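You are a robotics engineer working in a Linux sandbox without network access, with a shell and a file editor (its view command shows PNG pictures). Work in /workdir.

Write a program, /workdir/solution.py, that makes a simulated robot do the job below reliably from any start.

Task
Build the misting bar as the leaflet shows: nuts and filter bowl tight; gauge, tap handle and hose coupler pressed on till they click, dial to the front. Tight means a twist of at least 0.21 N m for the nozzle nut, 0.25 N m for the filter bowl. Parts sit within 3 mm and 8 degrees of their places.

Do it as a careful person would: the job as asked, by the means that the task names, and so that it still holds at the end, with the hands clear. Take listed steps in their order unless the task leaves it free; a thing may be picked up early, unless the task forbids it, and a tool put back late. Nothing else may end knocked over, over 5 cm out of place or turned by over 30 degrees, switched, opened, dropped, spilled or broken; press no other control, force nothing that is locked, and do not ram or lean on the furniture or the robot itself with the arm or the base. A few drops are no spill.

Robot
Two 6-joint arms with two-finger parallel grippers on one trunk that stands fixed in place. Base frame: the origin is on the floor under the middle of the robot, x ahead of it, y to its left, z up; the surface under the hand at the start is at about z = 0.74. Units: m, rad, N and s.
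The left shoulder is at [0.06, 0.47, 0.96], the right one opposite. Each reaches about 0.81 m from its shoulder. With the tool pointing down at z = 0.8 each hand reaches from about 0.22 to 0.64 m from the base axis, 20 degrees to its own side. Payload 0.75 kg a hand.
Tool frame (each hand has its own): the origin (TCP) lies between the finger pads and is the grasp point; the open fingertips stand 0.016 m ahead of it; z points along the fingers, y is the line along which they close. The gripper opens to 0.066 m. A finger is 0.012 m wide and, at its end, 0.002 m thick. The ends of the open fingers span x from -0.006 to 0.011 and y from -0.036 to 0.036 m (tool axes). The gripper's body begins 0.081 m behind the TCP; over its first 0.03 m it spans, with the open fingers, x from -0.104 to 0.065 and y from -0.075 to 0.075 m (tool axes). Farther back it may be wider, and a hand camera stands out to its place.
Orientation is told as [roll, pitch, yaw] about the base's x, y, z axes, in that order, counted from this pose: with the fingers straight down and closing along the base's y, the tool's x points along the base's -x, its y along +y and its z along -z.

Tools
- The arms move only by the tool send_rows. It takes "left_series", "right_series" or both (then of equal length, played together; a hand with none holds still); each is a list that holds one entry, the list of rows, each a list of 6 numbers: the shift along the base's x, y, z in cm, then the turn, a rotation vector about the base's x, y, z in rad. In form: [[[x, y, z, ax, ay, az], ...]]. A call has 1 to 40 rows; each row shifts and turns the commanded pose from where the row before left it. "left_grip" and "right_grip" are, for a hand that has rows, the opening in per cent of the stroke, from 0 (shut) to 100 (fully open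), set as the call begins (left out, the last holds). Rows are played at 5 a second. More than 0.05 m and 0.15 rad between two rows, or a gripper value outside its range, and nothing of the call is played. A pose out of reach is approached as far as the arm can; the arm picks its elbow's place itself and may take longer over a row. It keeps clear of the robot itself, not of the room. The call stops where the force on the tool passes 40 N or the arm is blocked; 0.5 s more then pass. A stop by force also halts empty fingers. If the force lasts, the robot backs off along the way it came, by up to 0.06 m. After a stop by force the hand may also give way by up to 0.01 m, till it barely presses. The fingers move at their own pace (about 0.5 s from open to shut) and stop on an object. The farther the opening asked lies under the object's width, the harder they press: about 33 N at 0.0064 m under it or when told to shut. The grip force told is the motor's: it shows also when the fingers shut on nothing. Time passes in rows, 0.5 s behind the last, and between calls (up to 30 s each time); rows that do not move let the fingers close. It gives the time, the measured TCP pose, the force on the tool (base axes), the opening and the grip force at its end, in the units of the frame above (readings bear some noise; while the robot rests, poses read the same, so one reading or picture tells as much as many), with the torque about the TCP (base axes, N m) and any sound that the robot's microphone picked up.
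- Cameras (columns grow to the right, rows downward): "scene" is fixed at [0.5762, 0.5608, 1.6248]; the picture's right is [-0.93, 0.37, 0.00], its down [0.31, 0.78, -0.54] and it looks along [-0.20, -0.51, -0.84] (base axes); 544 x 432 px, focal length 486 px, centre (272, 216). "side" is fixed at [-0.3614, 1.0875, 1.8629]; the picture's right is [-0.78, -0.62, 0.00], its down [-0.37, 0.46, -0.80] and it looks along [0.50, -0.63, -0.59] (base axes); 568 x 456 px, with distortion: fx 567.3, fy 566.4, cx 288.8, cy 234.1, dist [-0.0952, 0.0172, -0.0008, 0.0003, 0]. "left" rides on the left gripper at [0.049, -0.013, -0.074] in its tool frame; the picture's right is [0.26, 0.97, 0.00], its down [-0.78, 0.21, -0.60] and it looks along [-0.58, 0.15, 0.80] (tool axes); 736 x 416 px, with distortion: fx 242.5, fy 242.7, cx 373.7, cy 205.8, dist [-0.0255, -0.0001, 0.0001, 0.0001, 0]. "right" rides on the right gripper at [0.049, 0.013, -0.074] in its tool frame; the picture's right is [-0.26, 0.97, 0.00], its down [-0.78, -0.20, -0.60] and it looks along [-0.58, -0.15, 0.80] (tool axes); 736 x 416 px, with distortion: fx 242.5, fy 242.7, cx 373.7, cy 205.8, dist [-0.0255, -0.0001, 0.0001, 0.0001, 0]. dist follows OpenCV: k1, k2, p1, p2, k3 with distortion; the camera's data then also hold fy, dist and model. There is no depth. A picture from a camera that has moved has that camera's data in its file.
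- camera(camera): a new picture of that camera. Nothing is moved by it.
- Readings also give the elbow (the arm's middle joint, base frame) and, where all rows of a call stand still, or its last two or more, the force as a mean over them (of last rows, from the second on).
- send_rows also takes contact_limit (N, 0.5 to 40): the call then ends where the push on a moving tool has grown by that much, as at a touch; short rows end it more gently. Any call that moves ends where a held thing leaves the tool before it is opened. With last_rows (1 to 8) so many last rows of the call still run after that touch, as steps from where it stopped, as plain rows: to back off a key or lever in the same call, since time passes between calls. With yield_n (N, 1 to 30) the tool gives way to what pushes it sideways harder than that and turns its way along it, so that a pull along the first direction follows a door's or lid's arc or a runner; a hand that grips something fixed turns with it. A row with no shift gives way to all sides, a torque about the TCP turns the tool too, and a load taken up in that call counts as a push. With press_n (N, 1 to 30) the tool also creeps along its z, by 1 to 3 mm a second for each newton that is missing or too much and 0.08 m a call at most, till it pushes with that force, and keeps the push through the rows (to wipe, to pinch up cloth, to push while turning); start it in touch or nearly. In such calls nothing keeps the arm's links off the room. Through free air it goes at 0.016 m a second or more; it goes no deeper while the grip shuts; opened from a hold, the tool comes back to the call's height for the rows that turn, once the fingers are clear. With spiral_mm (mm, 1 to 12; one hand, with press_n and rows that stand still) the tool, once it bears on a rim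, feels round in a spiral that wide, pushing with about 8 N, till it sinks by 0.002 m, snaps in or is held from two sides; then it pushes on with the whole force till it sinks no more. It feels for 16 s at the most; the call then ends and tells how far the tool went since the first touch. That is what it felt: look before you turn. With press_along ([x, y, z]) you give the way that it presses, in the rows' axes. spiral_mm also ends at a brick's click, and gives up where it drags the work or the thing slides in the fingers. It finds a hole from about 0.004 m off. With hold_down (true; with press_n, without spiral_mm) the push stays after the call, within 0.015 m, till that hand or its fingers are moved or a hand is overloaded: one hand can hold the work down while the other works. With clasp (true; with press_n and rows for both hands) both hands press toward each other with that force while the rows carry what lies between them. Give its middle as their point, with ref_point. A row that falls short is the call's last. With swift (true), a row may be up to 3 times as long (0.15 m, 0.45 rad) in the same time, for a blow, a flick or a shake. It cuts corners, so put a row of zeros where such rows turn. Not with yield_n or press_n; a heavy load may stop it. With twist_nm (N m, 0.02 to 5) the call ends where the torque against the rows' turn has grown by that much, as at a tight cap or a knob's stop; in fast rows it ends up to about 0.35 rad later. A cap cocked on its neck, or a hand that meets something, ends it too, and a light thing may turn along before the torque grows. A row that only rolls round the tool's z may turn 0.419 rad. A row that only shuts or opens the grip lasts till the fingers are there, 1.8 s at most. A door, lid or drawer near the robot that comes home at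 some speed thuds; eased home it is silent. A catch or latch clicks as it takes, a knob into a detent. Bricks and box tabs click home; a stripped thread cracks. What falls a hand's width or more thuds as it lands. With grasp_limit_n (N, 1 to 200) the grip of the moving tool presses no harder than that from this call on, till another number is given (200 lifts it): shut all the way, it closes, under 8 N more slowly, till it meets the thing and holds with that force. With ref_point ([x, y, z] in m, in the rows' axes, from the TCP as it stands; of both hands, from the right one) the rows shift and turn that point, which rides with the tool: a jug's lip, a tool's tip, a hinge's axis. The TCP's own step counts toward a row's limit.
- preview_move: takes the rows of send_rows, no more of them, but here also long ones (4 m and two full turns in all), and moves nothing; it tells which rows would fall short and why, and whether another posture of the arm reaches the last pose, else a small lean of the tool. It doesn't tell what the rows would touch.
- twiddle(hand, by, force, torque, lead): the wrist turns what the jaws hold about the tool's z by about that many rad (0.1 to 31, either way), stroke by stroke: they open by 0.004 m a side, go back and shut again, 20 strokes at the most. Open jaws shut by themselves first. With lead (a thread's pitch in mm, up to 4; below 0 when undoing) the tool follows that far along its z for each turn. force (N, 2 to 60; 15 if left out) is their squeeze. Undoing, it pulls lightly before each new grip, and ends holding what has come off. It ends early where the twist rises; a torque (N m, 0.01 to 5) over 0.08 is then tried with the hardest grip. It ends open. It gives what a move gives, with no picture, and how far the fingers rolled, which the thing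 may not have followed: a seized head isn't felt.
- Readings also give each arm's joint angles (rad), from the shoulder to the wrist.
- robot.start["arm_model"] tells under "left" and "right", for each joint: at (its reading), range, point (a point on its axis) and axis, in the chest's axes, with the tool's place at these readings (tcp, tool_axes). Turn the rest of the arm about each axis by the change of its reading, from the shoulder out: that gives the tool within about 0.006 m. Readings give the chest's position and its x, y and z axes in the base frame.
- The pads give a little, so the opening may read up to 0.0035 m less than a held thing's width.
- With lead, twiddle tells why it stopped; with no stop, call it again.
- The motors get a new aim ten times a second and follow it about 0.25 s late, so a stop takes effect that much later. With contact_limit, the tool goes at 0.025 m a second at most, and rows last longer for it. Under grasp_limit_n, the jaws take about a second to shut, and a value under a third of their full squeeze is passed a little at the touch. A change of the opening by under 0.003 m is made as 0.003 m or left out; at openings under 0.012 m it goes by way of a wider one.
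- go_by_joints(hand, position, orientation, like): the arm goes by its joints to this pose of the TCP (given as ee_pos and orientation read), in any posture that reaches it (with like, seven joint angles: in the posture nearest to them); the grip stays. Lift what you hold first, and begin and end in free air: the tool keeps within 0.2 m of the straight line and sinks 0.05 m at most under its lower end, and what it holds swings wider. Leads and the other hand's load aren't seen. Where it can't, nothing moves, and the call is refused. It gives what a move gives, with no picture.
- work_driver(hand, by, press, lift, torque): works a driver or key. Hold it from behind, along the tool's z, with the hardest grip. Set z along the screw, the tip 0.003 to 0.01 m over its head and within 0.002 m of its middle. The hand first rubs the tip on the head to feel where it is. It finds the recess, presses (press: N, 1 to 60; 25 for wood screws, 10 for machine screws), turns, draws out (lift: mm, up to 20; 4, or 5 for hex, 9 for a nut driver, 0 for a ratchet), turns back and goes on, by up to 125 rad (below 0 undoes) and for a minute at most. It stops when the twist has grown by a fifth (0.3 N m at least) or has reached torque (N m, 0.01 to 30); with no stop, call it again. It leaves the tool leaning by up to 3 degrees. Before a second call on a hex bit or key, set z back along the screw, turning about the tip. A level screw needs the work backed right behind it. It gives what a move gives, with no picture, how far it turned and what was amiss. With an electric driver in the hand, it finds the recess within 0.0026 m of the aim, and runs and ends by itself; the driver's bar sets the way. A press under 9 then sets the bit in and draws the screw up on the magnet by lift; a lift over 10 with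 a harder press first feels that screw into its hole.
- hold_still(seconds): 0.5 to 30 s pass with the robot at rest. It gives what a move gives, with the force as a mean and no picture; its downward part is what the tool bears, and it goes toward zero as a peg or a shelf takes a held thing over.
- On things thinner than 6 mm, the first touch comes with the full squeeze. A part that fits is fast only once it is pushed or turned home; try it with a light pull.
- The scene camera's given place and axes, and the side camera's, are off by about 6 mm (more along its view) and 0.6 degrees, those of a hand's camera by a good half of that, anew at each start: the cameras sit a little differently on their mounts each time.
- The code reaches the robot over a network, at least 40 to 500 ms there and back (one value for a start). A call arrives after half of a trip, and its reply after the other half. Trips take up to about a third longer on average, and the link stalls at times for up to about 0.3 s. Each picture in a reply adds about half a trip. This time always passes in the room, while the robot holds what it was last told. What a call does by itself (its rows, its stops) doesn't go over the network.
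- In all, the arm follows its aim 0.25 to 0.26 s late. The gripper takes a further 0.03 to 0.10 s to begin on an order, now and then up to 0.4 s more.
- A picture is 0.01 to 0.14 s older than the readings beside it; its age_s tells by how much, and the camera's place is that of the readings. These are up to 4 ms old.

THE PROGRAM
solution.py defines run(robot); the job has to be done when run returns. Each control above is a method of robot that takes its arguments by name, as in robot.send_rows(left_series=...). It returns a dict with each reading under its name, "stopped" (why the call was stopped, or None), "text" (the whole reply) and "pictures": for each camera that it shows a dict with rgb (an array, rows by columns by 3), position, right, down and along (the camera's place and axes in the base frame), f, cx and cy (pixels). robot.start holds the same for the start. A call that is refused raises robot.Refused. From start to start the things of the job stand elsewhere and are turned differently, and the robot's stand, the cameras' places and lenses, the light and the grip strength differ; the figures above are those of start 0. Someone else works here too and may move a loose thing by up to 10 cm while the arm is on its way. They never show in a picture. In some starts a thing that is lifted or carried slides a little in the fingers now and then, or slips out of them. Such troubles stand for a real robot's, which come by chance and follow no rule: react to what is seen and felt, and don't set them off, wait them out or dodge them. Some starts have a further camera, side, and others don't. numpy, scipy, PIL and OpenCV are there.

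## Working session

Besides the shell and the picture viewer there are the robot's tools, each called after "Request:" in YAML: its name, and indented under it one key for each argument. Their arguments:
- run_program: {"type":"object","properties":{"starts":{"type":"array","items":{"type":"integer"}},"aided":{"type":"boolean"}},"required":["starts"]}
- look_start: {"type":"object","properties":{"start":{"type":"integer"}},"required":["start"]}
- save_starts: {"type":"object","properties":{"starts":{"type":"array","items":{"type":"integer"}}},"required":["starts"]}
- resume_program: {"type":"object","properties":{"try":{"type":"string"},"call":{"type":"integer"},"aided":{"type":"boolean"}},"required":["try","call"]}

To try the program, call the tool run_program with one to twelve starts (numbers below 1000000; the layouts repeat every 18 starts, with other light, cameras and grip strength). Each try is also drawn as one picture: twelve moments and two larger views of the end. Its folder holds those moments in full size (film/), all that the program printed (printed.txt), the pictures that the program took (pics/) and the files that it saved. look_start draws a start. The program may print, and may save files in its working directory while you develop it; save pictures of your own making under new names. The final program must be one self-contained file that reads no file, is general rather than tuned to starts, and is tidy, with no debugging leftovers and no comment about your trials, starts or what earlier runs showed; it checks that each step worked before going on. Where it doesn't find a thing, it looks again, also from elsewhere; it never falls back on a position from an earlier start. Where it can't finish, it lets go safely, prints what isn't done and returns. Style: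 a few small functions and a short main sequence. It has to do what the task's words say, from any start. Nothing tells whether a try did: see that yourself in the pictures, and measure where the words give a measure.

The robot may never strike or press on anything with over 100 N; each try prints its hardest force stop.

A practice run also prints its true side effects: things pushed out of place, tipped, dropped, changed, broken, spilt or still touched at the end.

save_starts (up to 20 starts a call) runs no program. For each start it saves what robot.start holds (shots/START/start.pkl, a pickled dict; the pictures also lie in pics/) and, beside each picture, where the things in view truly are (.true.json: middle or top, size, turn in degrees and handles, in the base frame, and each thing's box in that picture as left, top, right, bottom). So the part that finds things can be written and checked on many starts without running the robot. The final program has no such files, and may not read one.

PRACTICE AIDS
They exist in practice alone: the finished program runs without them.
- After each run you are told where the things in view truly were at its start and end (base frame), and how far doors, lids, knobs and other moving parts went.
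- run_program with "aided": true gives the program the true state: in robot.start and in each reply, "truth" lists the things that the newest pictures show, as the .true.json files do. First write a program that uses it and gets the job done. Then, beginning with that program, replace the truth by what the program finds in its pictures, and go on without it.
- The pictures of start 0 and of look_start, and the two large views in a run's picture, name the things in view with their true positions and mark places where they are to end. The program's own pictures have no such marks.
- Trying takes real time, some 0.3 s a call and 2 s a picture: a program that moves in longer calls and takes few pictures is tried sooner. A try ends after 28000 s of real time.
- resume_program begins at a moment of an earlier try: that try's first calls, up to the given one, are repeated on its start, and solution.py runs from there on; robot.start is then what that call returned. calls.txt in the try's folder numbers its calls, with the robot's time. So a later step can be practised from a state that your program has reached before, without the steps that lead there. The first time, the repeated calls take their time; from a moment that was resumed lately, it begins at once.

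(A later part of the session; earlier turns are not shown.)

View /workdir/tmp/a.png

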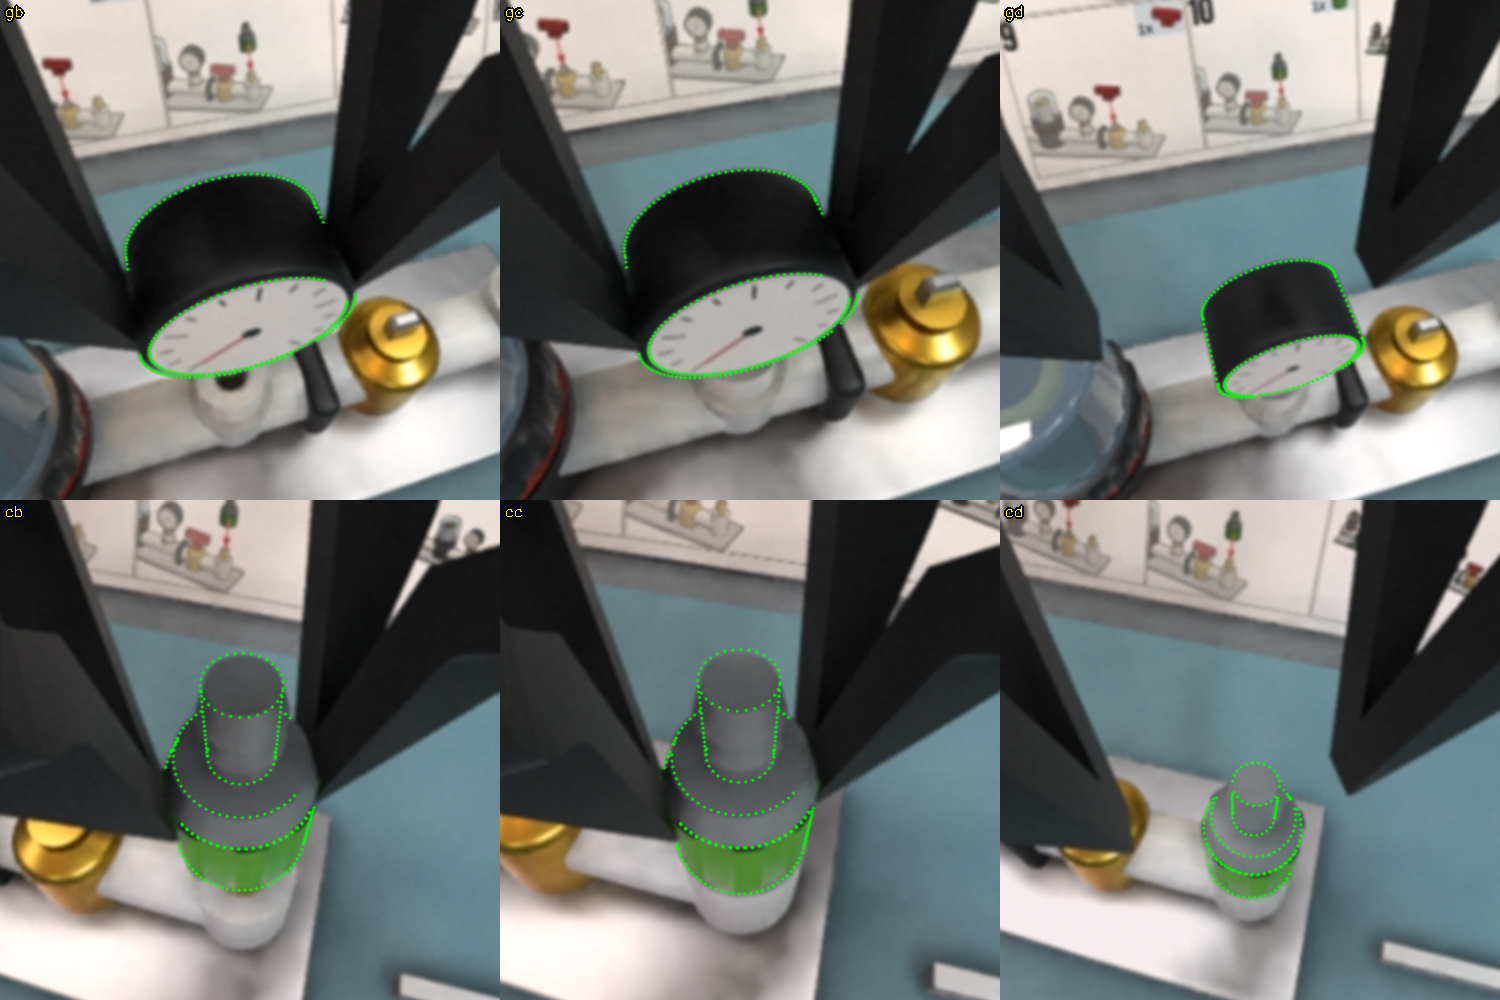

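```bash
cd /workdir && ls && wc -l src/* dev/*.py && cat src/a_base.py src/b_model.py src/b_parts.py
```

```text
dev
pics
runs
shots
solution.py
src
start0
tmp
   221 src/a_base.py
    80 src/b_model.py
    53 src/b_parts.py
   184 src/c_vision.py
    76 src/d_arm.py
   132 src/e_find.py
   149 src/f_move.py
    24 src/g_plan.py
    24 dev/ba.py
     3 dev/build.py
    20 dev/cam.py
   919 dev/core.py
    21 dev/data.py
    21 dev/dv.py
   109 dev/ex.py
    30 dev/geo.py
    41 dev/kin.py
    17 dev/pm.py
    43 dev/rig.py
     7 dev/show.py
    14 dev/tools.py
   164 dev/vis.py
  2352 total
"""Builds the misting bar: finds each part with the hand cameras, fits it and checks it.

All places are in the bench frame: origin under the manifold's middle on the mat, axes as the base's.
"""
import cv2
import numpy as np

MM = 1e-3
UP = np.array([0., 0., 1.])
SIDE = {'left': 1, 'right': -1}


# ---------------------------------------------------------------- poses

def rot(w):
    return cv2.Rodrigues(np.asarray(w, float))[0]


def rotvec(R):
    w = np.array([R[2, 1] - R[1, 2], R[0, 2] - R[2, 0], R[1, 0] - R[0, 1]]) / 2
    s, c = np.linalg.norm(w), (np.trace(R) - 1) / 2
    if s < 1e-3 and c < 0:
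        return cv2.Rodrigues(np.array(R))[0].ravel()
    return w * np.arctan2(s, c) / max(s, 1e-12)


def rx(a):
    return rot([a, 0, 0])


def ry(a):
    return rot([0, a, 0])


def rz(a):
    return rot([0, 0, a])


def pose(R=np.eye(3), p=(0, 0, 0)):
    M = np.eye(4)
    M[:3, :3], M[:3, 3] = R, p
    return M


def inv(M):
    return pose(M[:3, :3].T, -M[:3, :3].T @ M[:3, 3])


def apply(M, X):
    return np.asarray(X) @ M[:3, :3].T + M[:3, 3]


def shifted(M, d):
    return pose(M[:3, :3], M[:3, 3] + d)


def twist(x, centre):
    """The shift x[:3] with the turn x[3:] about a centre."""
    R = rot(x[3:])
    return pose(R, centre + x[:3] - R @ centre)


def offset(A, B):
    """The twist about B's origin that brings B to A."""
    return np.r_[A[:3, 3] - B[:3, 3], rotvec(A[:3, :3] @ B[:3, :3].T)]


def norm(v):
    return np.linalg.norm(v, axis=-1)


def unit(v):
    return v / np.maximum(norm(v), 1e-12)[..., None]


def angle(a, b):
    return np.arccos(np.clip(unit(a) @ unit(b), -1, 1))


# ---------------------------------------------------------------- arm kinematics (base frame)

DOWN = np.diag([-1., 1., -1.])
UPPER_ARM, FOREARM, HAND = np.array([0.06, 0, 0.3]), 0.3, 0.2
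JOINT_LOW = np.array([-3., -1.7, 0.38, -2.9, 0.12, -2.95])
JOINT_HIGH = np.array([3., 1.2, 2.75, 2.9, 2.1, 2.95])


def shoulder(hand):
    return np.array([0.06, 0.47 * SIDE[hand], 0.96])


def forward(hand, q):
    """Tool pose, and a point on and the direction of each joint's axis."""
    A = rz(q[0])
    B = A @ ry(q[1])
    C = B @ ry(q[2])
    D = C @ rz(q[3])
    F = D @ ry(q[4])
    start = shoulder(hand)
    elbow = start + B @ UPPER_ARM
    wrist = elbow + C[:, 2] * FOREARM
    return (pose(F @ rz(q[5]), wrist + F[:, 2] * HAND), np.array([start, start, elbow, wrist, wrist, wrist]),
            np.array([UP, A[:, 1], B[:, 1], C[:, 2], D[:, 1], F[:, 2]]))


def inverse(hand, M):
    """Joint angles for a tool pose; the arm is stretched toward a pose out of reach."""
    w = M[:3, 3] - M[:3, 2] * HAND - shoulder(hand)
    upper, crank = norm(UPPER_ARM), np.arctan2(UPPER_ARM[0], UPPER_ARM[2])
    bend = np.arccos(np.clip((w @ w - upper ** 2 - FOREARM ** 2) / (2 * upper * FOREARM), -1, 1))
    waist = np.arctan2(w[1], w[0])
    lift = (np.arctan2(norm(w[:2]), w[2]) - crank
            - np.arctan2(FOREARM * np.sin(bend), upper + FOREARM * np.cos(bend)))
    R = (rz(waist) @ ry(lift + bend + crank)).T @ M[:3, :3]
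    return np.array([waist, lift, bend + crank, np.arctan2(R[1, 2], R[0, 2]),
                     np.arccos(np.clip(R[2, 2], -1, 1)), np.arctan2(R[2, 1], -R[2, 0])])


# ---------------------------------------------------------------- shapes

class Shape:
    """Convex solids, each (round, pose, half sizes, colour); a round one is a cone's frustum along its z."""

    def __init__(self, solids):
        self.solids = solids
        self.round, self.pose, self.size, self.rgb = (np.array(column) for column in zip(*solids))
        self.radius = np.where(self.round, np.hypot(self.size[:, :2].max(1), self.size[:, 2]), norm(self.size))

    def at(self, M):
        return Shape([(rnd, M @ P, size, rgb) for rnd, P, size, rgb in self.solids])

    def __add__(self, other):
        return Shape(self.solids + other.solids) if other else self

    def points(self, j, U):
        """Points of the solids j, given in coordinates that run from -1 to 1 across each."""
        z = self.size[j]
        r = (z[:, 0] + z[:, 1] + (z[:, 1] - z[:, 0]) * U[:, 2]) / 2
        P = U * np.where(self.round[j, None], np.c_[r, r, z[:, 2]], z)
        return np.einsum('kab,kb->ka', self.pose[j, :3, :3], P) + self.pose[j, :3, 3]

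    def distance(self, X, within=0.03):
        """Least signed distance of the points X from the solids."""
        i, j = np.nonzero(norm(X[:, None] - self.pose[:, :3, 3]) < self.radius + within)
        p, z = np.einsum('kab,ka->kb', self.pose[j, :3, :3], X[i] - self.pose[j, :3, 3]), self.size[j]
        r = (z[:, 0] + z[:, 1] + (z[:, 1] - z[:, 0]) * np.clip(p[:, 2] / z[:, 2], -1, 1)) / 2
        d = np.abs(p) - z
        d[self.round[j], :2] = np.c_[norm(p[:, :2]) - r, 0 * r - 1][self.round[j]]
        return (norm(np.maximum(d, 0)) + np.minimum(d.max(1), 0)).min(initial=within)

    def cast(self, eye, D):
        """Nearest solid (or -1), its distance and its normal along the unit rays D."""
        v = self.pose[:, :3, 3] - eye
        gap = norm(v) ** 2 - self.radius ** 2
        i, j = np.nonzero(D @ v.T >= np.where(gap > 0, np.sqrt(np.abs(gap)), -np.inf))
        R, z, rnd, k = self.pose[:, :3, :3], self.size[j], self.round[j], np.arange(len(i))
        p, d = np.einsum('jab,ja->jb', R, -v)[j], np.einsum('kab,ka->kb', R[j], D[i])
        d = np.where(np.abs(d) < 1e-9, 1e-9, d)
        enter, leave = (-np.sign(d) * z - p) / d, (np.sign(d) * z - p) / d
        face = np.where(rnd, 2, enter.argmax(1))
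        t, n = enter[k, face], np.zeros_like(d)
        n[k, face] = -np.sign(d[k, face])
        taper = (z[:, 1] - z[:, 0]) / (2 * z[:, 2])
        r = (z[:, 0] + z[:, 1]) / 2 + taper * p[:, 2]
        a = d[:, 0] ** 2 + d[:, 1] ** 2 - (taper * d[:, 2]) ** 2
        b = p[:, 0] * d[:, 0] + p[:, 1] * d[:, 1] - taper * d[:, 2] * r
        c = p[:, 0] ** 2 + p[:, 1] ** 2 - r * r
        cap, root = (a * t + 2 * b) * t + c <= 0, (-b - np.sqrt(np.maximum(b * b - a * c, 0))) / a
        wall = rnd & ~cap & (b * b > a * c) & (root >= t) & (root <= leave[:, 2])
        hit = np.where(rnd, cap | wall, t < leave.min(1))
        t = np.where(wall, root, t)
        n[wall] = unit(np.c_[unit((p + t[:, None] * d)[wall, :2]), -taper[wall]])
        k = k[hit & (t > 0)]
        k = k[np.argsort(-t[k])]
        who, far, N = np.full(len(D), -1), np.full(len(D), 9.), np.zeros((len(D), 3))
        who[i[k]], far[i[k]], N[i[k]] = j[k], t[k], np.einsum('kab,kb->ka', R[j[k]], n[k])
        return who, far, N

    def outline(self, eye, gap):
        """Points on the solids' edges and limbs as seen from eye: solid, coordinates, and those of a neighbour."""
        found = []
        for j, (rnd, M, z, _) in enumerate(self.solids):
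            e = (eye - M[:3, 3]) @ M[:3, :3]
            step, flat = gap * max(norm(e) - self.radius[j] / 2, 0.1), z[2] < 0.2 * MM

            def ticks(half):
                n = max(1, int(2 * half / step))
                return ((np.arange(n) + .5) * 2 / n - 1)[:, None] + [0, 1e-3]

            if rnd:
                for side in (1,) if flat else (-1, 1):
                    a = ticks(max(np.pi * z[max(side, 0)], 4 * step)) * np.pi
                    found.append((j, np.dstack([np.cos(a), np.sin(a), 0 * a + side])))
                c = (z[0] + z[1] + (z[1] - z[0]) * e[2] / z[2]) / 2 / max(norm(e[:2]), 1e-9)
                if abs(c) < 1 and z[2] > step / 4:
                    t = ticks(z[2])
                    for a in np.arctan2(e[1], e[0]) + np.arccos(c) * np.array([-1, 1]):
                        found.append((j, np.dstack([0 * t + np.cos(a), 0 * t + np.sin(a), t])))
                continue
            for k in range(2 if flat else 3):
                t, m, n = ticks(z[k]), (k + 1) % 3, (k + 2) % 3
                for a, b in (-1, -1), (-1, 1), (1, -1), (1, 1):
                    if (a * e[m] > z[m] or b * e[n] > z[n]) and not (flat and (b, a)[k] < 0):
                        found.append((j, np.roll(np.dstack([t, 0 * t + a, 0 * t + b]), k, 2)))
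        U = np.concatenate([u for _, u in found])
        return np.concatenate([np.full(len(u), j) for j, u in found]), U[:, 0], U[:, 1]


def box(centre, size, rgb, yaw=0.):
    """A box, in millimetres."""
    return [(False, pose(rz(yaw), np.array(centre) * MM), np.array(size) * MM / 2, rgb)]


def turned(rgb, *profile, at=(0, 0, 0), axis=np.eye(3)):
    """A turned body from (height, diameter) pairs, in millimetres."""
    return [(True, pose(axis, (at + axis[:, 2] * (z0 + z1) / 2) * MM), np.array([d0, d1, z1 - z0]) * MM / 2, rgb)
            for (z0, d0), (z1, d1) in zip(profile, profile[1:]) if z1 > z0]


def disc(rgb, z, diameter, **place):
    return turned(rgb, (z, diameter), (z + 0.1, diameter), **place)


# ---------------------------------------------------------------- the bench and the hand (mm)

MAT, TABLE, STEEL, LABEL = (104, 135, 143), (125, 132, 134), (168, 171, 172), (80, 125, 75)
WHITE, GREY, MESH, HOLE = (203, 204, 204), (148, 156, 156), (105, 115, 118), (75, 78, 78)
BLACK, DARK, BRASS, GLASS = (52, 57, 59), (11, 12, 12), (160, 132, 52), (100, 121, 137)
ORANGE, BLUE, GREEN, LIME = (208, 115, 48), (52, 93, 195), (78, 162, 90), (110, 195, 62)
RED, YELLOW = (185, 67, 60), (202, 185, 60)
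ALONG_Y, FACING_FRONT = rx(-np.pi / 2), ry(-np.pi / 2)
OUTLET_Y = (211.8, 153.8, 95.8, 37.8)
FILTER_Y, GAUGE_Y, TAP_Y, SPIGOT_Y = -35., -104.9, -160.9, -214.8
TABLE_Z = -7.5


def manifold(bands):
    s = box((0, 0, 4), (79.1, 478.7, 8.1), (100, 130, 138)) + box((0, 0, 8.1), (79.1, 478.7, .1), STEEL)
    s += box((-28.6, 124.9, 8.2), (15.7, 149.6, .2), LABEL)
    s += turned(WHITE, (-215, 25), (228, 25), (228, 27.5), (236.5, 27.5), at=(0, 0, 25.8), axis=ALONG_Y)
    for y, band in zip(OUTLET_Y, bands):
        at = (0, y, 0)
        s += turned(WHITE, (26, 18), (39, 26.8), (46.3, 26.8), (46.3, 22.4), (59.4, 22.4), at=at)
        s += turned(band, (39.1, 27.4), (46.1, 27.4), at=at) + disc(HOLE, 59.4, 13.4, at=at)
    at = (0, FILTER_Y, 0)
    s += turned(BLACK, (12, 46.6), (40.8, 46.6), (40.8, 53.6), (46.6, 53.6), (46.6, 41.6), (59.2, 41.6), at=at)
    s += disc(DARK, 59.2, 26.6, at=at)
    at = (0, GAUGE_Y, 0)
    s += turned(WHITE, (25.8, 27.1), (39.8, 27.1), (39.8, 21), (54.6, 21), at=at) + disc(HOLE, 54.6, 9.8, at=at)
    s += turned(BRASS, (12, 31.9), (40.4, 31.9), (48.7, 17.2), at=(0, TAP_Y, 0))
    s += box((0, TAP_Y, 52.9), (4.8, 8.9, 8.4), GREY)
    s += turned(WHITE, (14, 29.1), (44.8, 29.1), at=(0, SPIGOT_Y, 0))
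    s += turned(BRASS, (44.8, 14.2), (62.4, 14.2), at=(0, SPIGOT_Y, 0))
    for y in 182.7, 66.7, -132.9:
        s += box((0, y, 23.1), (29.8, 8.6, 30.1), BLACK)
    return Shape(s)


def table():
    s = box((90, 0, TABLE_Z - 10), (700, 1300, 20), TABLE) + box((-49.8, 0, -3.8), (340, 879.8, 7.4), MAT)
    for y, width, top, hole in (285, 30.3, 22, 13), (342, 26.4, 10, 8.4):
        s += box((-35, y, top / 2), (220.7, width, top), WHITE)
        for x in -125, -65, -5, 55:
            s += disc(HOLE, top, hole, at=(x, y, 0))
    for x in -46, -14:
        s += box((x, -300, 4.7), (6, 64, 9.5), WHITE)
    s += box((-29.9, -385.2, 8.1), (30.1, 30.1, 16.2), WHITE) + disc(HOLE, 16.2, 9.5, at=(-29.9, -385.2, 0))
    return Shape(s)


MOUNT = {'left': pose(rot([-0.5445, -0.4191, 1.263]), [0.0487, -0.0127, -0.074]),
         'right': pose(rot([-0.4489, -0.5835, 1.7597]), [0.0485, 0.0133, -0.0748])}
STROKE = 0.066
FINGER_EDGES = np.array([[(-1.3, -0.1, 15.85), (-25.2, 6.6, -49.6)], [(-1.3, -0.1, 15.85), (7.3, 0, 16)],
                         [(8.4, 2, 16), (19.6, 26.3, -39.6)]])
FINGER_WEDGE = np.array([(-1.3, 0, 16), (8.4, 0, 16), (8.4, 2, 16), (-1.3, 2, 16),
                         (-25.2, 6.6, -50), (19.6, 5.6, -39.6), (19.6, 26.3, -39.6), (-21.5, 26.3, -39.6)])
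FINGER_BASE = np.array([(x, y, z) for y in (6.5, 26.5) for x, z in (
    (19, -38), (28, -45), (31, -53), (29, -62), (23, -68), (23, -85), (-28, -85), (-28, -56), (-25, -49))])


def both_fingers(points, opening):
    """Points of one finger (mm, y from its tip's face) for each of the two, in the tool frame."""
    return [(points * MM + [0, opening / 2, 0]) * [1, side, 1] for side in (-1, 1)]


def skin(corners, n):
    """Points on the edges and inside of a block given by two faces of four corners each."""
    a, b, c = (t[..., None] for t in np.meshgrid(*[np.linspace(0, 1, k) for k in n], indexing='ij'))
    low, high = ((1 - b) * ((1 - a) * f[0] + a * f[1]) + b * ((1 - a) * f[3] + a * f[2]) for f in (corners[:4], corners[4:]))
    return ((1 - c) * low + c * high).reshape(-1, 3)


def block(x0, x1, y0, y1, z0, z1, n):
    return skin(np.array([(x, y, z) for z in (z0, z1) for x, y in ((x0, y0), (x1, y0), (x1, y1), (x0, y1))]), n)


FINGER_TIP = skin(FINGER_WEDGE, (4, 2, 15))
FINGER_ROOT = block(-28, 30, 6.5, 27, -48, -78, (4, 2, 3))
PALM = np.r_[block(-104, 65, -75, 75, -81, -140, (9, 8, 2)), block(35, 72, -38, 38, -62, -81, (3, 5, 1))] * MM
BEHIND = Shape(box((250, 190, 55), (190, 300, 125), GREY) + box((260, -180, 160), (200, 540, 335), GREY))


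# ---------------------------------------------------------------- the parts (mm, z up as fitted, origin at the foot)

class Kind:
    """A kind of part: its shape, the colour that it is found by and the tilts at which it comes to rest."""

    def __init__(self, name, solids, colour, tilts, symmetry=0, least_gain=60):
        self.name, self.shape, self.colour = name, Shape(solids), colour
        self.symmetry, self.least_gain, self.least_area = symmetry, least_gain, 25 * MM ** 2
        self.hull = np.concatenate([self.shape.points(*self.shape.outline(eye, 0.01)[:2])
                                    for eye in np.array([[.2, .2, .2], [-.2, -.2, -.2]])])
        self.height = self.hull[:, 2].max()
        self.middle = UP * self.height / 2
        self.extent = norm(self.hull - self.middle).max()
        self.key_height = min(self.height / 2, 15 * MM)
        turns = [rz(yaw) @ ry(tilt) for tilt in np.radians(tilts)
                 for yaw in (np.arange(18) * np.pi / 9 if symmetry or abs(np.sin(tilt)) > 0.1 else [0])]
        self.rests = [(R, -((self.hull - self.middle) @ R[2]).min()) for R in turns]

    def turn_between(self, A, B):
        """The angle between two poses, leaving out turns that the part's symmetry hides."""
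        if not self.symmetry:
            return angle(A[:3, 2], B[:3, 2])
        return min(norm(rotvec(A[:3, :3] @ rz(2 * np.pi * k / self.symmetry) @ B[:3, :3].T))
                   for k in range(self.symmetry))


def nozzle(name, rgb):
    return Kind(name, turned(rgb, (0, 5.6), (1, 7.7), (6.1, 7.7), (6.1, 18.9), (9, 18.9), (9, 12.9), (21.4, 12.9),
                             (25.1, 8.9)) + disc(WHITE, 25.1, 5), rgb, (0, 43, 103))


STRAINER = Kind('tip strainer', turned(MESH, (0, 9.7), (1.6, 11.9), (19.5, 11.9))
                + turned(GREEN, (19.5, 18.9), (28.3, 18.9)) + disc((27, 58, 30), 28.3, 9.2), GREEN, (0, 50, 80, 180))
NOZZLES = {ORANGE: nozzle('orange nozzle', ORANGE), BLUE: nozzle('blue nozzle', BLUE)}
NUT = Kind('nozzle nut', turned(BLACK, (0, 31.5), (18.6, 31.5), (18.6, 30.3), (23.6, 30.3), (25.3, 27.5))
           + disc(DARK, 25.3, 14.2), BLACK, (0, 90), least_gain=250)
RING = Kind('sealing ring', sum((turned(RED, (-4, 5.4), (4, 5.4), at=rz(a) @ [23.5, 0, 2.5], axis=rz(a) @ ALONG_Y)
                                 for a in np.arange(20) * np.pi / 10), []), RED, (0,))
SCREEN = Kind('filter screen', turned(YELLOW, (0, 25.5), (5.6, 25.5)) + turned(MESH, (5.6, 23.5), (47.6, 23.5))
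              + turned(YELLOW, (47.6, 25.5), (53.2, 25.5)) + disc((45, 45, 30), 53.2, 17.5)
              + disc((45, 45, 30), -0.1, 17.5), YELLOW, (0, 90))
BOWL = Kind('filter bowl', turned(BLACK, (0, 53.9), (11.4, 53.9))
            + turned(GLASS, (11.4, 46.2), (53, 46.2), (56, 43.6)), BLACK, (0, 90))
GAUGE = Kind('gauge', turned(BRASS, (0, 8.1), (12.5, 8.1), (12.5, 14.9), (22, 14.9))
             + turned(BLACK, (-10.5, 41.4), (10.7, 41.4), at=(0, 0, 42.5), axis=FACING_FRONT)
             + disc(WHITE, 10.7, 38.1, at=(0, 0, 42.5), axis=FACING_FRONT), BLACK, (0, 90, -90), 1, 300)
HANDLE = Kind('tap handle', box((0, 0, 6), (13.7, 18, 12), RED) + box((0, 0, 17.8), (9, 43.3, 11.6), RED),
              RED, (0, 100), 2, 150)
COUPLER = Kind('hose coupler', turned(LIME, (0, 28.5), (23, 28.5))
               + turned(GREY, (23, 28.2), (30, 23.4), (30, 11.7), (49, 11.7)), LIME, (0, 90))
RING.rests.append((np.eye(3), 12 * MM))
```

```bash
cd /workdir && cat src/c_vision.py src/d_arm.py
```

```text
# ---------------------------------------------------------------- vision

OPPONENT = np.array([[.2, .2, .2], [.8, -.8, 0], [.4, .4, -.8]], np.float32)


def is_mat(rgb):
    r, g, b = np.moveaxis(rgb, -1, 0)
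    return (g > 1.12 * r) & (b > 1.1 * r) & (np.abs(b - g) < 0.22 * g) & (g > 45) & (g < 2 * r)


def shade(shape, who, normals):
    return shape.rgb[who] * (0.67 + 0.33 * np.maximum(normals[:, 2:], -0.3))


class View:
    """A picture, white-balanced on the mat, with its camera's pose."""

    def __init__(self, picture, C):
        self.lens = {key: value for key, value in picture.items() if key != 'rgb'}
        self.C = C
        rgb = cv2.GaussianBlur(np.asarray(picture['rgb'], np.float32), (0, 0), 0.7)
        mat = rgb[::3, ::3][is_mat(rgb[::3, ::3])]
        self.rgb = rgb * (MAT / np.median(mat, 0)).astype(np.float32) if len(mat) > 300 else rgb
        self.free = np.ones(rgb.shape[:2], np.uint8)

    def distort(self, xy):
        k1, k2, p1, p2 = self.lens.get('dist', np.zeros(4))[:4]
        x, y = xy[..., 0], xy[..., 1]
        r2 = x * x + y * y
        g = 1 + r2 * (k1 + r2 * k2)
        return np.stack([x * g + 2 * p1 * x * y + p2 * (r2 + 2 * x * x),
                         y * g + p1 * (r2 + 2 * y * y) + 2 * p2 * x * y], -1)

    def scale(self):
        return np.array([self.lens['f'], self.lens.get('fy', self.lens['f'])]), (self.lens['cx'], self.lens['cy'])

    def pixels(self, X, C=None):
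        Y, (f, centre) = apply(inv(self.C if C is None else C), X), self.scale()
        uv = self.distort(Y[..., :2] / np.maximum(Y[..., 2:], 0.35 * norm(Y)[..., None])) * f + centre
        return np.where(Y[..., 2:] > 0.35 * norm(Y)[..., None], uv, -999.)

    def rays(self, uv):
        f, centre = self.scale()
        xy = seen = (uv - centre) / f
        for _ in range(6):
            xy = xy + seen - self.distort(xy)
        return unit(np.c_[xy, np.ones(len(xy))]) @ self.C[:3, :3].T

    @staticmethod
    def sample(image, uv):
        flat = uv.reshape(-1, 2).astype(np.float32)
        grid = np.pad(flat, ((0, 1024 - len(flat) % 1024), (0, 0))).reshape(-1, 1024, 2)
        out = cv2.remap(image, grid[..., 0], grid[..., 1], cv2.INTER_LINEAR)
        return out.reshape(-1, *image.shape[2:])[:len(flat)].reshape(uv.shape[:-1] + image.shape[2:])

    def shows(self, uv):
        return self.sample(self.free, uv) > 0

    def hide_fingers(self, mount, opening):
        """Takes the hand's own fingers out of the picture's usable part."""
        f, centre = self.scale()
        for corners in both_fingers(FINGER_WEDGE, opening) + both_fingers(FINGER_BASE, opening):
            chords = corners[:, None, None] + np.linspace(0, 1, 12)[:, None] * (corners - corners[:, None])[:, :, None]
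            Y = apply(inv(mount), chords.reshape(-1, 3))
            xy = (Y[:, :2] / Y[:, 2:])[Y[:, 2] > 0.3 * norm(Y)]
            hull = cv2.convexHull(xy.astype(np.float32))[:, 0]
            ring = hull[:, None] + np.linspace(0, 1, 8)[:, None] * (np.roll(hull, -1, 0) - hull)[:, None]
            cv2.fillPoly(self.free, [np.round(self.distort(ring.reshape(-1, 2)) * f + centre).astype(np.int32)], 0)
        self.free = cv2.erode(self.free, np.ones((3, 3), np.uint8))

    def normals(self, X, neighbours):
        return unit(self.pixels(neighbours) - self.pixels(X))[:, ::-1] * [1, -1]

    def edges(self, shape, others=None, gap=0.025):
        """The shape's visible edge points, their normals in the picture and the colour step due across them."""
        eye, scene = self.C[:3, 3], shape + others
        j, U, beside = shape.outline(eye, gap)
        keep = self.shows(self.pixels(shape.points(j, U)))
        j, U, X, beside = j[keep], U[keep], shape.points(j, U)[keep], shape.points(j, beside)[keep]
        uv, n = self.pixels(X), self.normals(X, beside)
        who, far, N = scene.cast(eye, self.rays(np.r_[uv - 0.8 * n, uv + 0.8 * n]))
        before, after = (shade(scene, who, N) @ OPPONENT.T).reshape(2, -1, 3)
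        who, far, step = who.reshape(2, -1), far.reshape(2, -1) - norm(X - eye), after - before
        keep = (((who == j) & (np.abs(far) < 8 * MM)).any(0) & ((far > -2 * MM) | (who == j)).all(0)
                & (who >= 0).all(0) & (norm(step) > 12))
        self.last_outline = j[keep], U[keep]  # DEV
        return X[keep], n[keep], step[keep]

    def search(self, X, n, step, span):
        """For each edge point, how far along n the colour step most like the one due lies, and a weight."""
        t = np.arange(-span - 2, span + 3)
        uv, along_edge = self.pixels(X)[:, None] + t[:, None] * n[:, None], n[:, None, ::-1] * [1, -1]
        profile = sum(self.sample(self.rgb, uv + k * along_edge) for k in (-1, 0, 1)) @ OPPONENT.T / 3
        change, free = profile[:, 2:] - profile[:, :-2], self.shows(uv)
        size, like = norm(change), np.einsum('ktc,kc->kt', change, unit(step))
        merit = np.minimum(like ** 2 / (size + 1e-6) / norm(step)[:, None] * 2, 1) * (like > 0.6 * size)
        merit = (merit * (free[:, 2:] & free[:, :-2]))[:, 1:-1]
        merit *= (size[:, 1:-1] >= size[:, 2:]) & (size[:, 1:-1] >= size[:, :-2])
        best, k = (merit * np.exp(-0.5 * (t[2:-2] / span) ** 2)).argmax(1), np.arange(len(X))
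        left, peak, right = size[k, best], size[k, best + 1], size[k, best + 2]
        fraction = np.clip(0.5 * (left - right) / np.minimum(left - 2 * peak + right, -1e-6), -.5, .5)
        return t[best + 2] + fraction, np.where((merit[k, best] > 0.2) & (peak > 4), np.minimum(peak / 15, 1), 0)

    def slopes(self, X, n, centre):
        """How the points move along n in the picture under a twist about the centre."""
        uv = self.pixels(X)
        g = np.stack([((self.pixels(X + 1e-5 * e) - uv) * n).sum(1) / 1e-5 for e in np.eye(3)], 1)
        return np.c_[g, np.cross(X - centre, g)]


def align(views, edges_of, centre, prior, spans):
    """The twist about the centre that lays model edges on those in the views.

    edges_of(view, motion) gives the edges of the moved model; prior is the twist's information matrix.
    Returns the motion, the information that the pictures gave, and the share and number of edge points met."""
    motion, known = np.eye(4), []
    for k, span in enumerate(spans):
        if k % 2 == 0:
            known = [(apply(inv(motion), X), n, step) for X, n, step in (edges_of(v, motion) for v in views)]
        pivot, rows = apply(motion, centre), []
        for view, (X, n, step) in zip(views, known):
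            X = apply(motion, X)
            rows.append(np.c_[view.slopes(X, n, pivot), np.transpose(view.search(X, n, step, span))])
        J, d, w = np.split(np.concatenate(rows), [6, 7], 1)
        d, w, x = d[:, 0], w[:, 0], np.zeros(6)
        moved = np.r_[pivot - centre, rotvec(motion[:3, :3])]
        for width in span / np.array([2, 3, 4, 5]):
            weight = w / (1 + ((d - J @ x) / width) ** 2) ** 2 / (2 * width) ** 2
            information = J.T @ (J * weight[:, None])
            x = np.linalg.solve(information + prior, J.T @ (weight * d) - prior @ moved)
        motion = twist(x, pivot) @ motion
    met = ((w > 0) & (np.abs(d - J @ x) < 1)).sum()
    return motion, information, met / max(len(d), 1), met


def spread(shift, turn):
    """The information matrix of a pose known to within these deviations."""
    return np.diag(1 / np.r_[np.broadcast_to(shift, 3), np.broadcast_to(turn, 3)] ** 2)


def find_mount(pictures, hand):
    """The hand camera's pose in the tool frame, from the fingers' edges in (picture, opening) pairs."""
    views = [View(picture, MOUNT[hand]) for picture, _ in pictures]
    openings = {id(view): opening for view, (_, opening) in zip(views, pictures)}

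    def edges_of(view, motion):
        found = []
        for lines, side in zip(both_fingers(FINGER_EDGES, openings[id(view)]), (-1, 1)):
            middle = apply(motion, [3 * MM, side * (openings[id(view)] / 2 + 3 * MM), -15 * MM])
            for (a, b), t in zip(apply(motion, lines), ((.05, .8, 14), (.25, .75, 4), (.06, .7, 14))):
                X = a + np.linspace(*t)[:, None] * (b - a)
                n = view.normals(X, X + 1e-3 * (b - a))
                found.append(np.c_[X, n * np.sign(((view.pixels(X) - view.pixels(middle)) * n).sum(1))[:, None]])
        X, n = np.split(np.concatenate(found), [3], 1)
        return X, n, np.tile([45., -20, -5], (len(X), 1))

    motion = align(views, edges_of, MOUNT[hand][:3, 3], spread(4 * MM, 0.007), (26, 16, 10, 5, 3, 3))[0]
    return inv(motion) @ MOUNT[hand]


def find_bench(view, shape):
    """A rough camera pose, by matching the mat's pattern seen from above with the bench's."""
    def grid(xs, ys):
        return np.stack(np.broadcast_arrays(xs[:, None], ys[None], 0.), -1)

    cell = 8 * MM
    xs, ys = np.arange(-34, 23) * cell, np.arange(-62, 63) * cell
    model = grid(xs, ys)
    who = shape.cast(UP * 50, unit(model.reshape(-1, 3) - UP * 50))[0].reshape(model.shape[:2])
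    pattern = np.where(who == 1, 1, np.where(who == 0, -1, -2)).astype(np.float32)
    seen = np.where(is_mat(view.rgb), 1, -1).astype(np.float32) * view.free
    ground, eye, ranked = grid(np.arange(-54, 43) * cell, np.arange(-92, 93) * cell), view.C[:3, 3], []
    for roll in np.radians([-7, -3.5, 0, 3.5, 7]):
        for pitch in np.radians([-7, -3.5, 0, 3.5, 7]):
            for yaw in np.radians(np.arange(-18, 19, 3)):
                C = twist(np.array([0, 0, 0, roll, pitch, yaw]), eye) @ view.C
                above = view.sample(seen, view.pixels(ground, C))
                match = cv2.matchTemplate(above, pattern, cv2.TM_CCORR)
                i, k = np.unravel_index(match.argmax(), match.shape)
                cover = np.abs(above[i:i + len(xs), k:k + len(ys)] * pattern).sum()
                ranked.append((2.5 * match[i, k] - 1.5 * cover, shifted(C, model[0, 0] - ground[i, k])))
    return [C for _, C in sorted(ranked, key=lambda entry: -entry[0])[:6]]


# ---------------------------------------------------------------- an arm: calibration and motion

BENCH_GUESS = pose(p=(0.495, -0.03, 0.748))
ERROR_SD = np.r_[.02, .02, .02, .05, .05, .07, .08, .1, .005, .012, .012, .12, [.5 * MM] * 3, [.003] * 3]
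LOOK_NOISE = np.linalg.inv(spread(0.35 * MM, 0.0015))


def screws(points, axes, at):
    """The twists at a point that turns about these axes give."""
    return np.c_[np.cross(axes, at - points), axes].T


class Calibration:
    """Joint offsets, the bench's place and the tool's offset, fitted to where the camera saw itself."""

    def __init__(self, hand):
        self.hand, self.mount = hand, MOUNT[hand]
        self.x, self.covariance, self.sightings = np.zeros(18), np.diag(ERROR_SD ** 2), []

    def frames(self):
        return twist(self.x[6:12], np.zeros(3)) @ inv(BENCH_GUESS), twist(self.x[12:], np.zeros(3))

    def true(self, read):
        """The tool's true pose on the bench for a pose as the robot reads it."""
        base, tool = self.frames()
        return base @ forward(self.hand, inverse(self.hand, read) + self.x[:6])[0] @ tool

    def joints(self, M):
        """The joint readings at which the tool truly has the pose M."""
        base, tool = self.frames()
        return inverse(self.hand, inv(base) @ M @ inv(tool)) - self.x[:6]

    def read(self, M):
        return forward(self.hand, self.joints(M))[0]

    def camera(self, read):
        """The camera's pose and its derivatives by the calibration's numbers."""
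        base, tool = self.frames()
        M, points, axes = forward(self.hand, inverse(self.hand, read) + self.x[:6])
        M = base @ M @ tool
        C, still = M @ self.mount, np.zeros((3, 3))
        return C, np.c_[screws(apply(base, points), axes @ base[:3, :3].T, C[:3, 3]),
                        np.r_[np.eye(3), still], screws(self.x[6:9], np.eye(3), C[:3, 3]),
                        np.r_[M[:3, :3], still], screws(M[:3, 3], M[:3, :3].T, C[:3, 3])]

    def learn(self, read, C, information):
        self.sightings.append((read, C, np.linalg.inv(np.linalg.inv(information + np.eye(6)) + LOOK_NOISE)))
        for _ in range(5 if len(self.sightings) < 6 else 1):
            H, g = np.diag(ERROR_SD ** -2), -self.x / ERROR_SD ** 2
            for read, C, W in self.sightings:
                expected, A = self.camera(read)
                r = offset(C, expected)
                W = W / (1 + r @ W @ r / 40 * (len(self.sightings) >= 6))
                H, g = H + A.T @ W @ A, g + A.T @ W @ r
            self.covariance = np.linalg.inv(H)
            self.x = self.x + self.covariance @ g

    def place(self, view, read, shape, others=None):
        """Sets the view's camera pose from the bench in its picture and learns from it; tells whether it could."""
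        expected, A = self.camera(read)
        doubt = 2 * A @ self.covariance @ A.T + 2 * LOOK_NOISE
        blur = np.sqrt(np.trace(doubt[:3, :3]) / 0.2 ** 2 + np.trace(doubt[3:, 3:])) * view.lens['f']
        view.C, tries = expected, []
        spans = (20, 14, 9, 5, 3, 3) if blur > 5 else (5, 3, 3)
        prior = spread(0.02, 0.06) if blur > 40 else np.linalg.inv(doubt)
        for view.C in find_bench(view, shape) if blur > 40 else [expected]:
            motion, information, share, met = align(
                [view], lambda v, m: v.edges(shape.at(m), others and others.at(m)), view.C[:3, 3], prior, spans)
            tries.append((share * (met > (150 if blur > 5 else 40)), inv(motion) @ view.C, information))
        share, C, information = max(tries, key=lambda entry: entry[0])
        view.C, view.share, view.blur = (C if share > 0.5 else expected), share, blur
        if share > 0.5:
            self.learn(read, C, information)
        return share > 0.5
```

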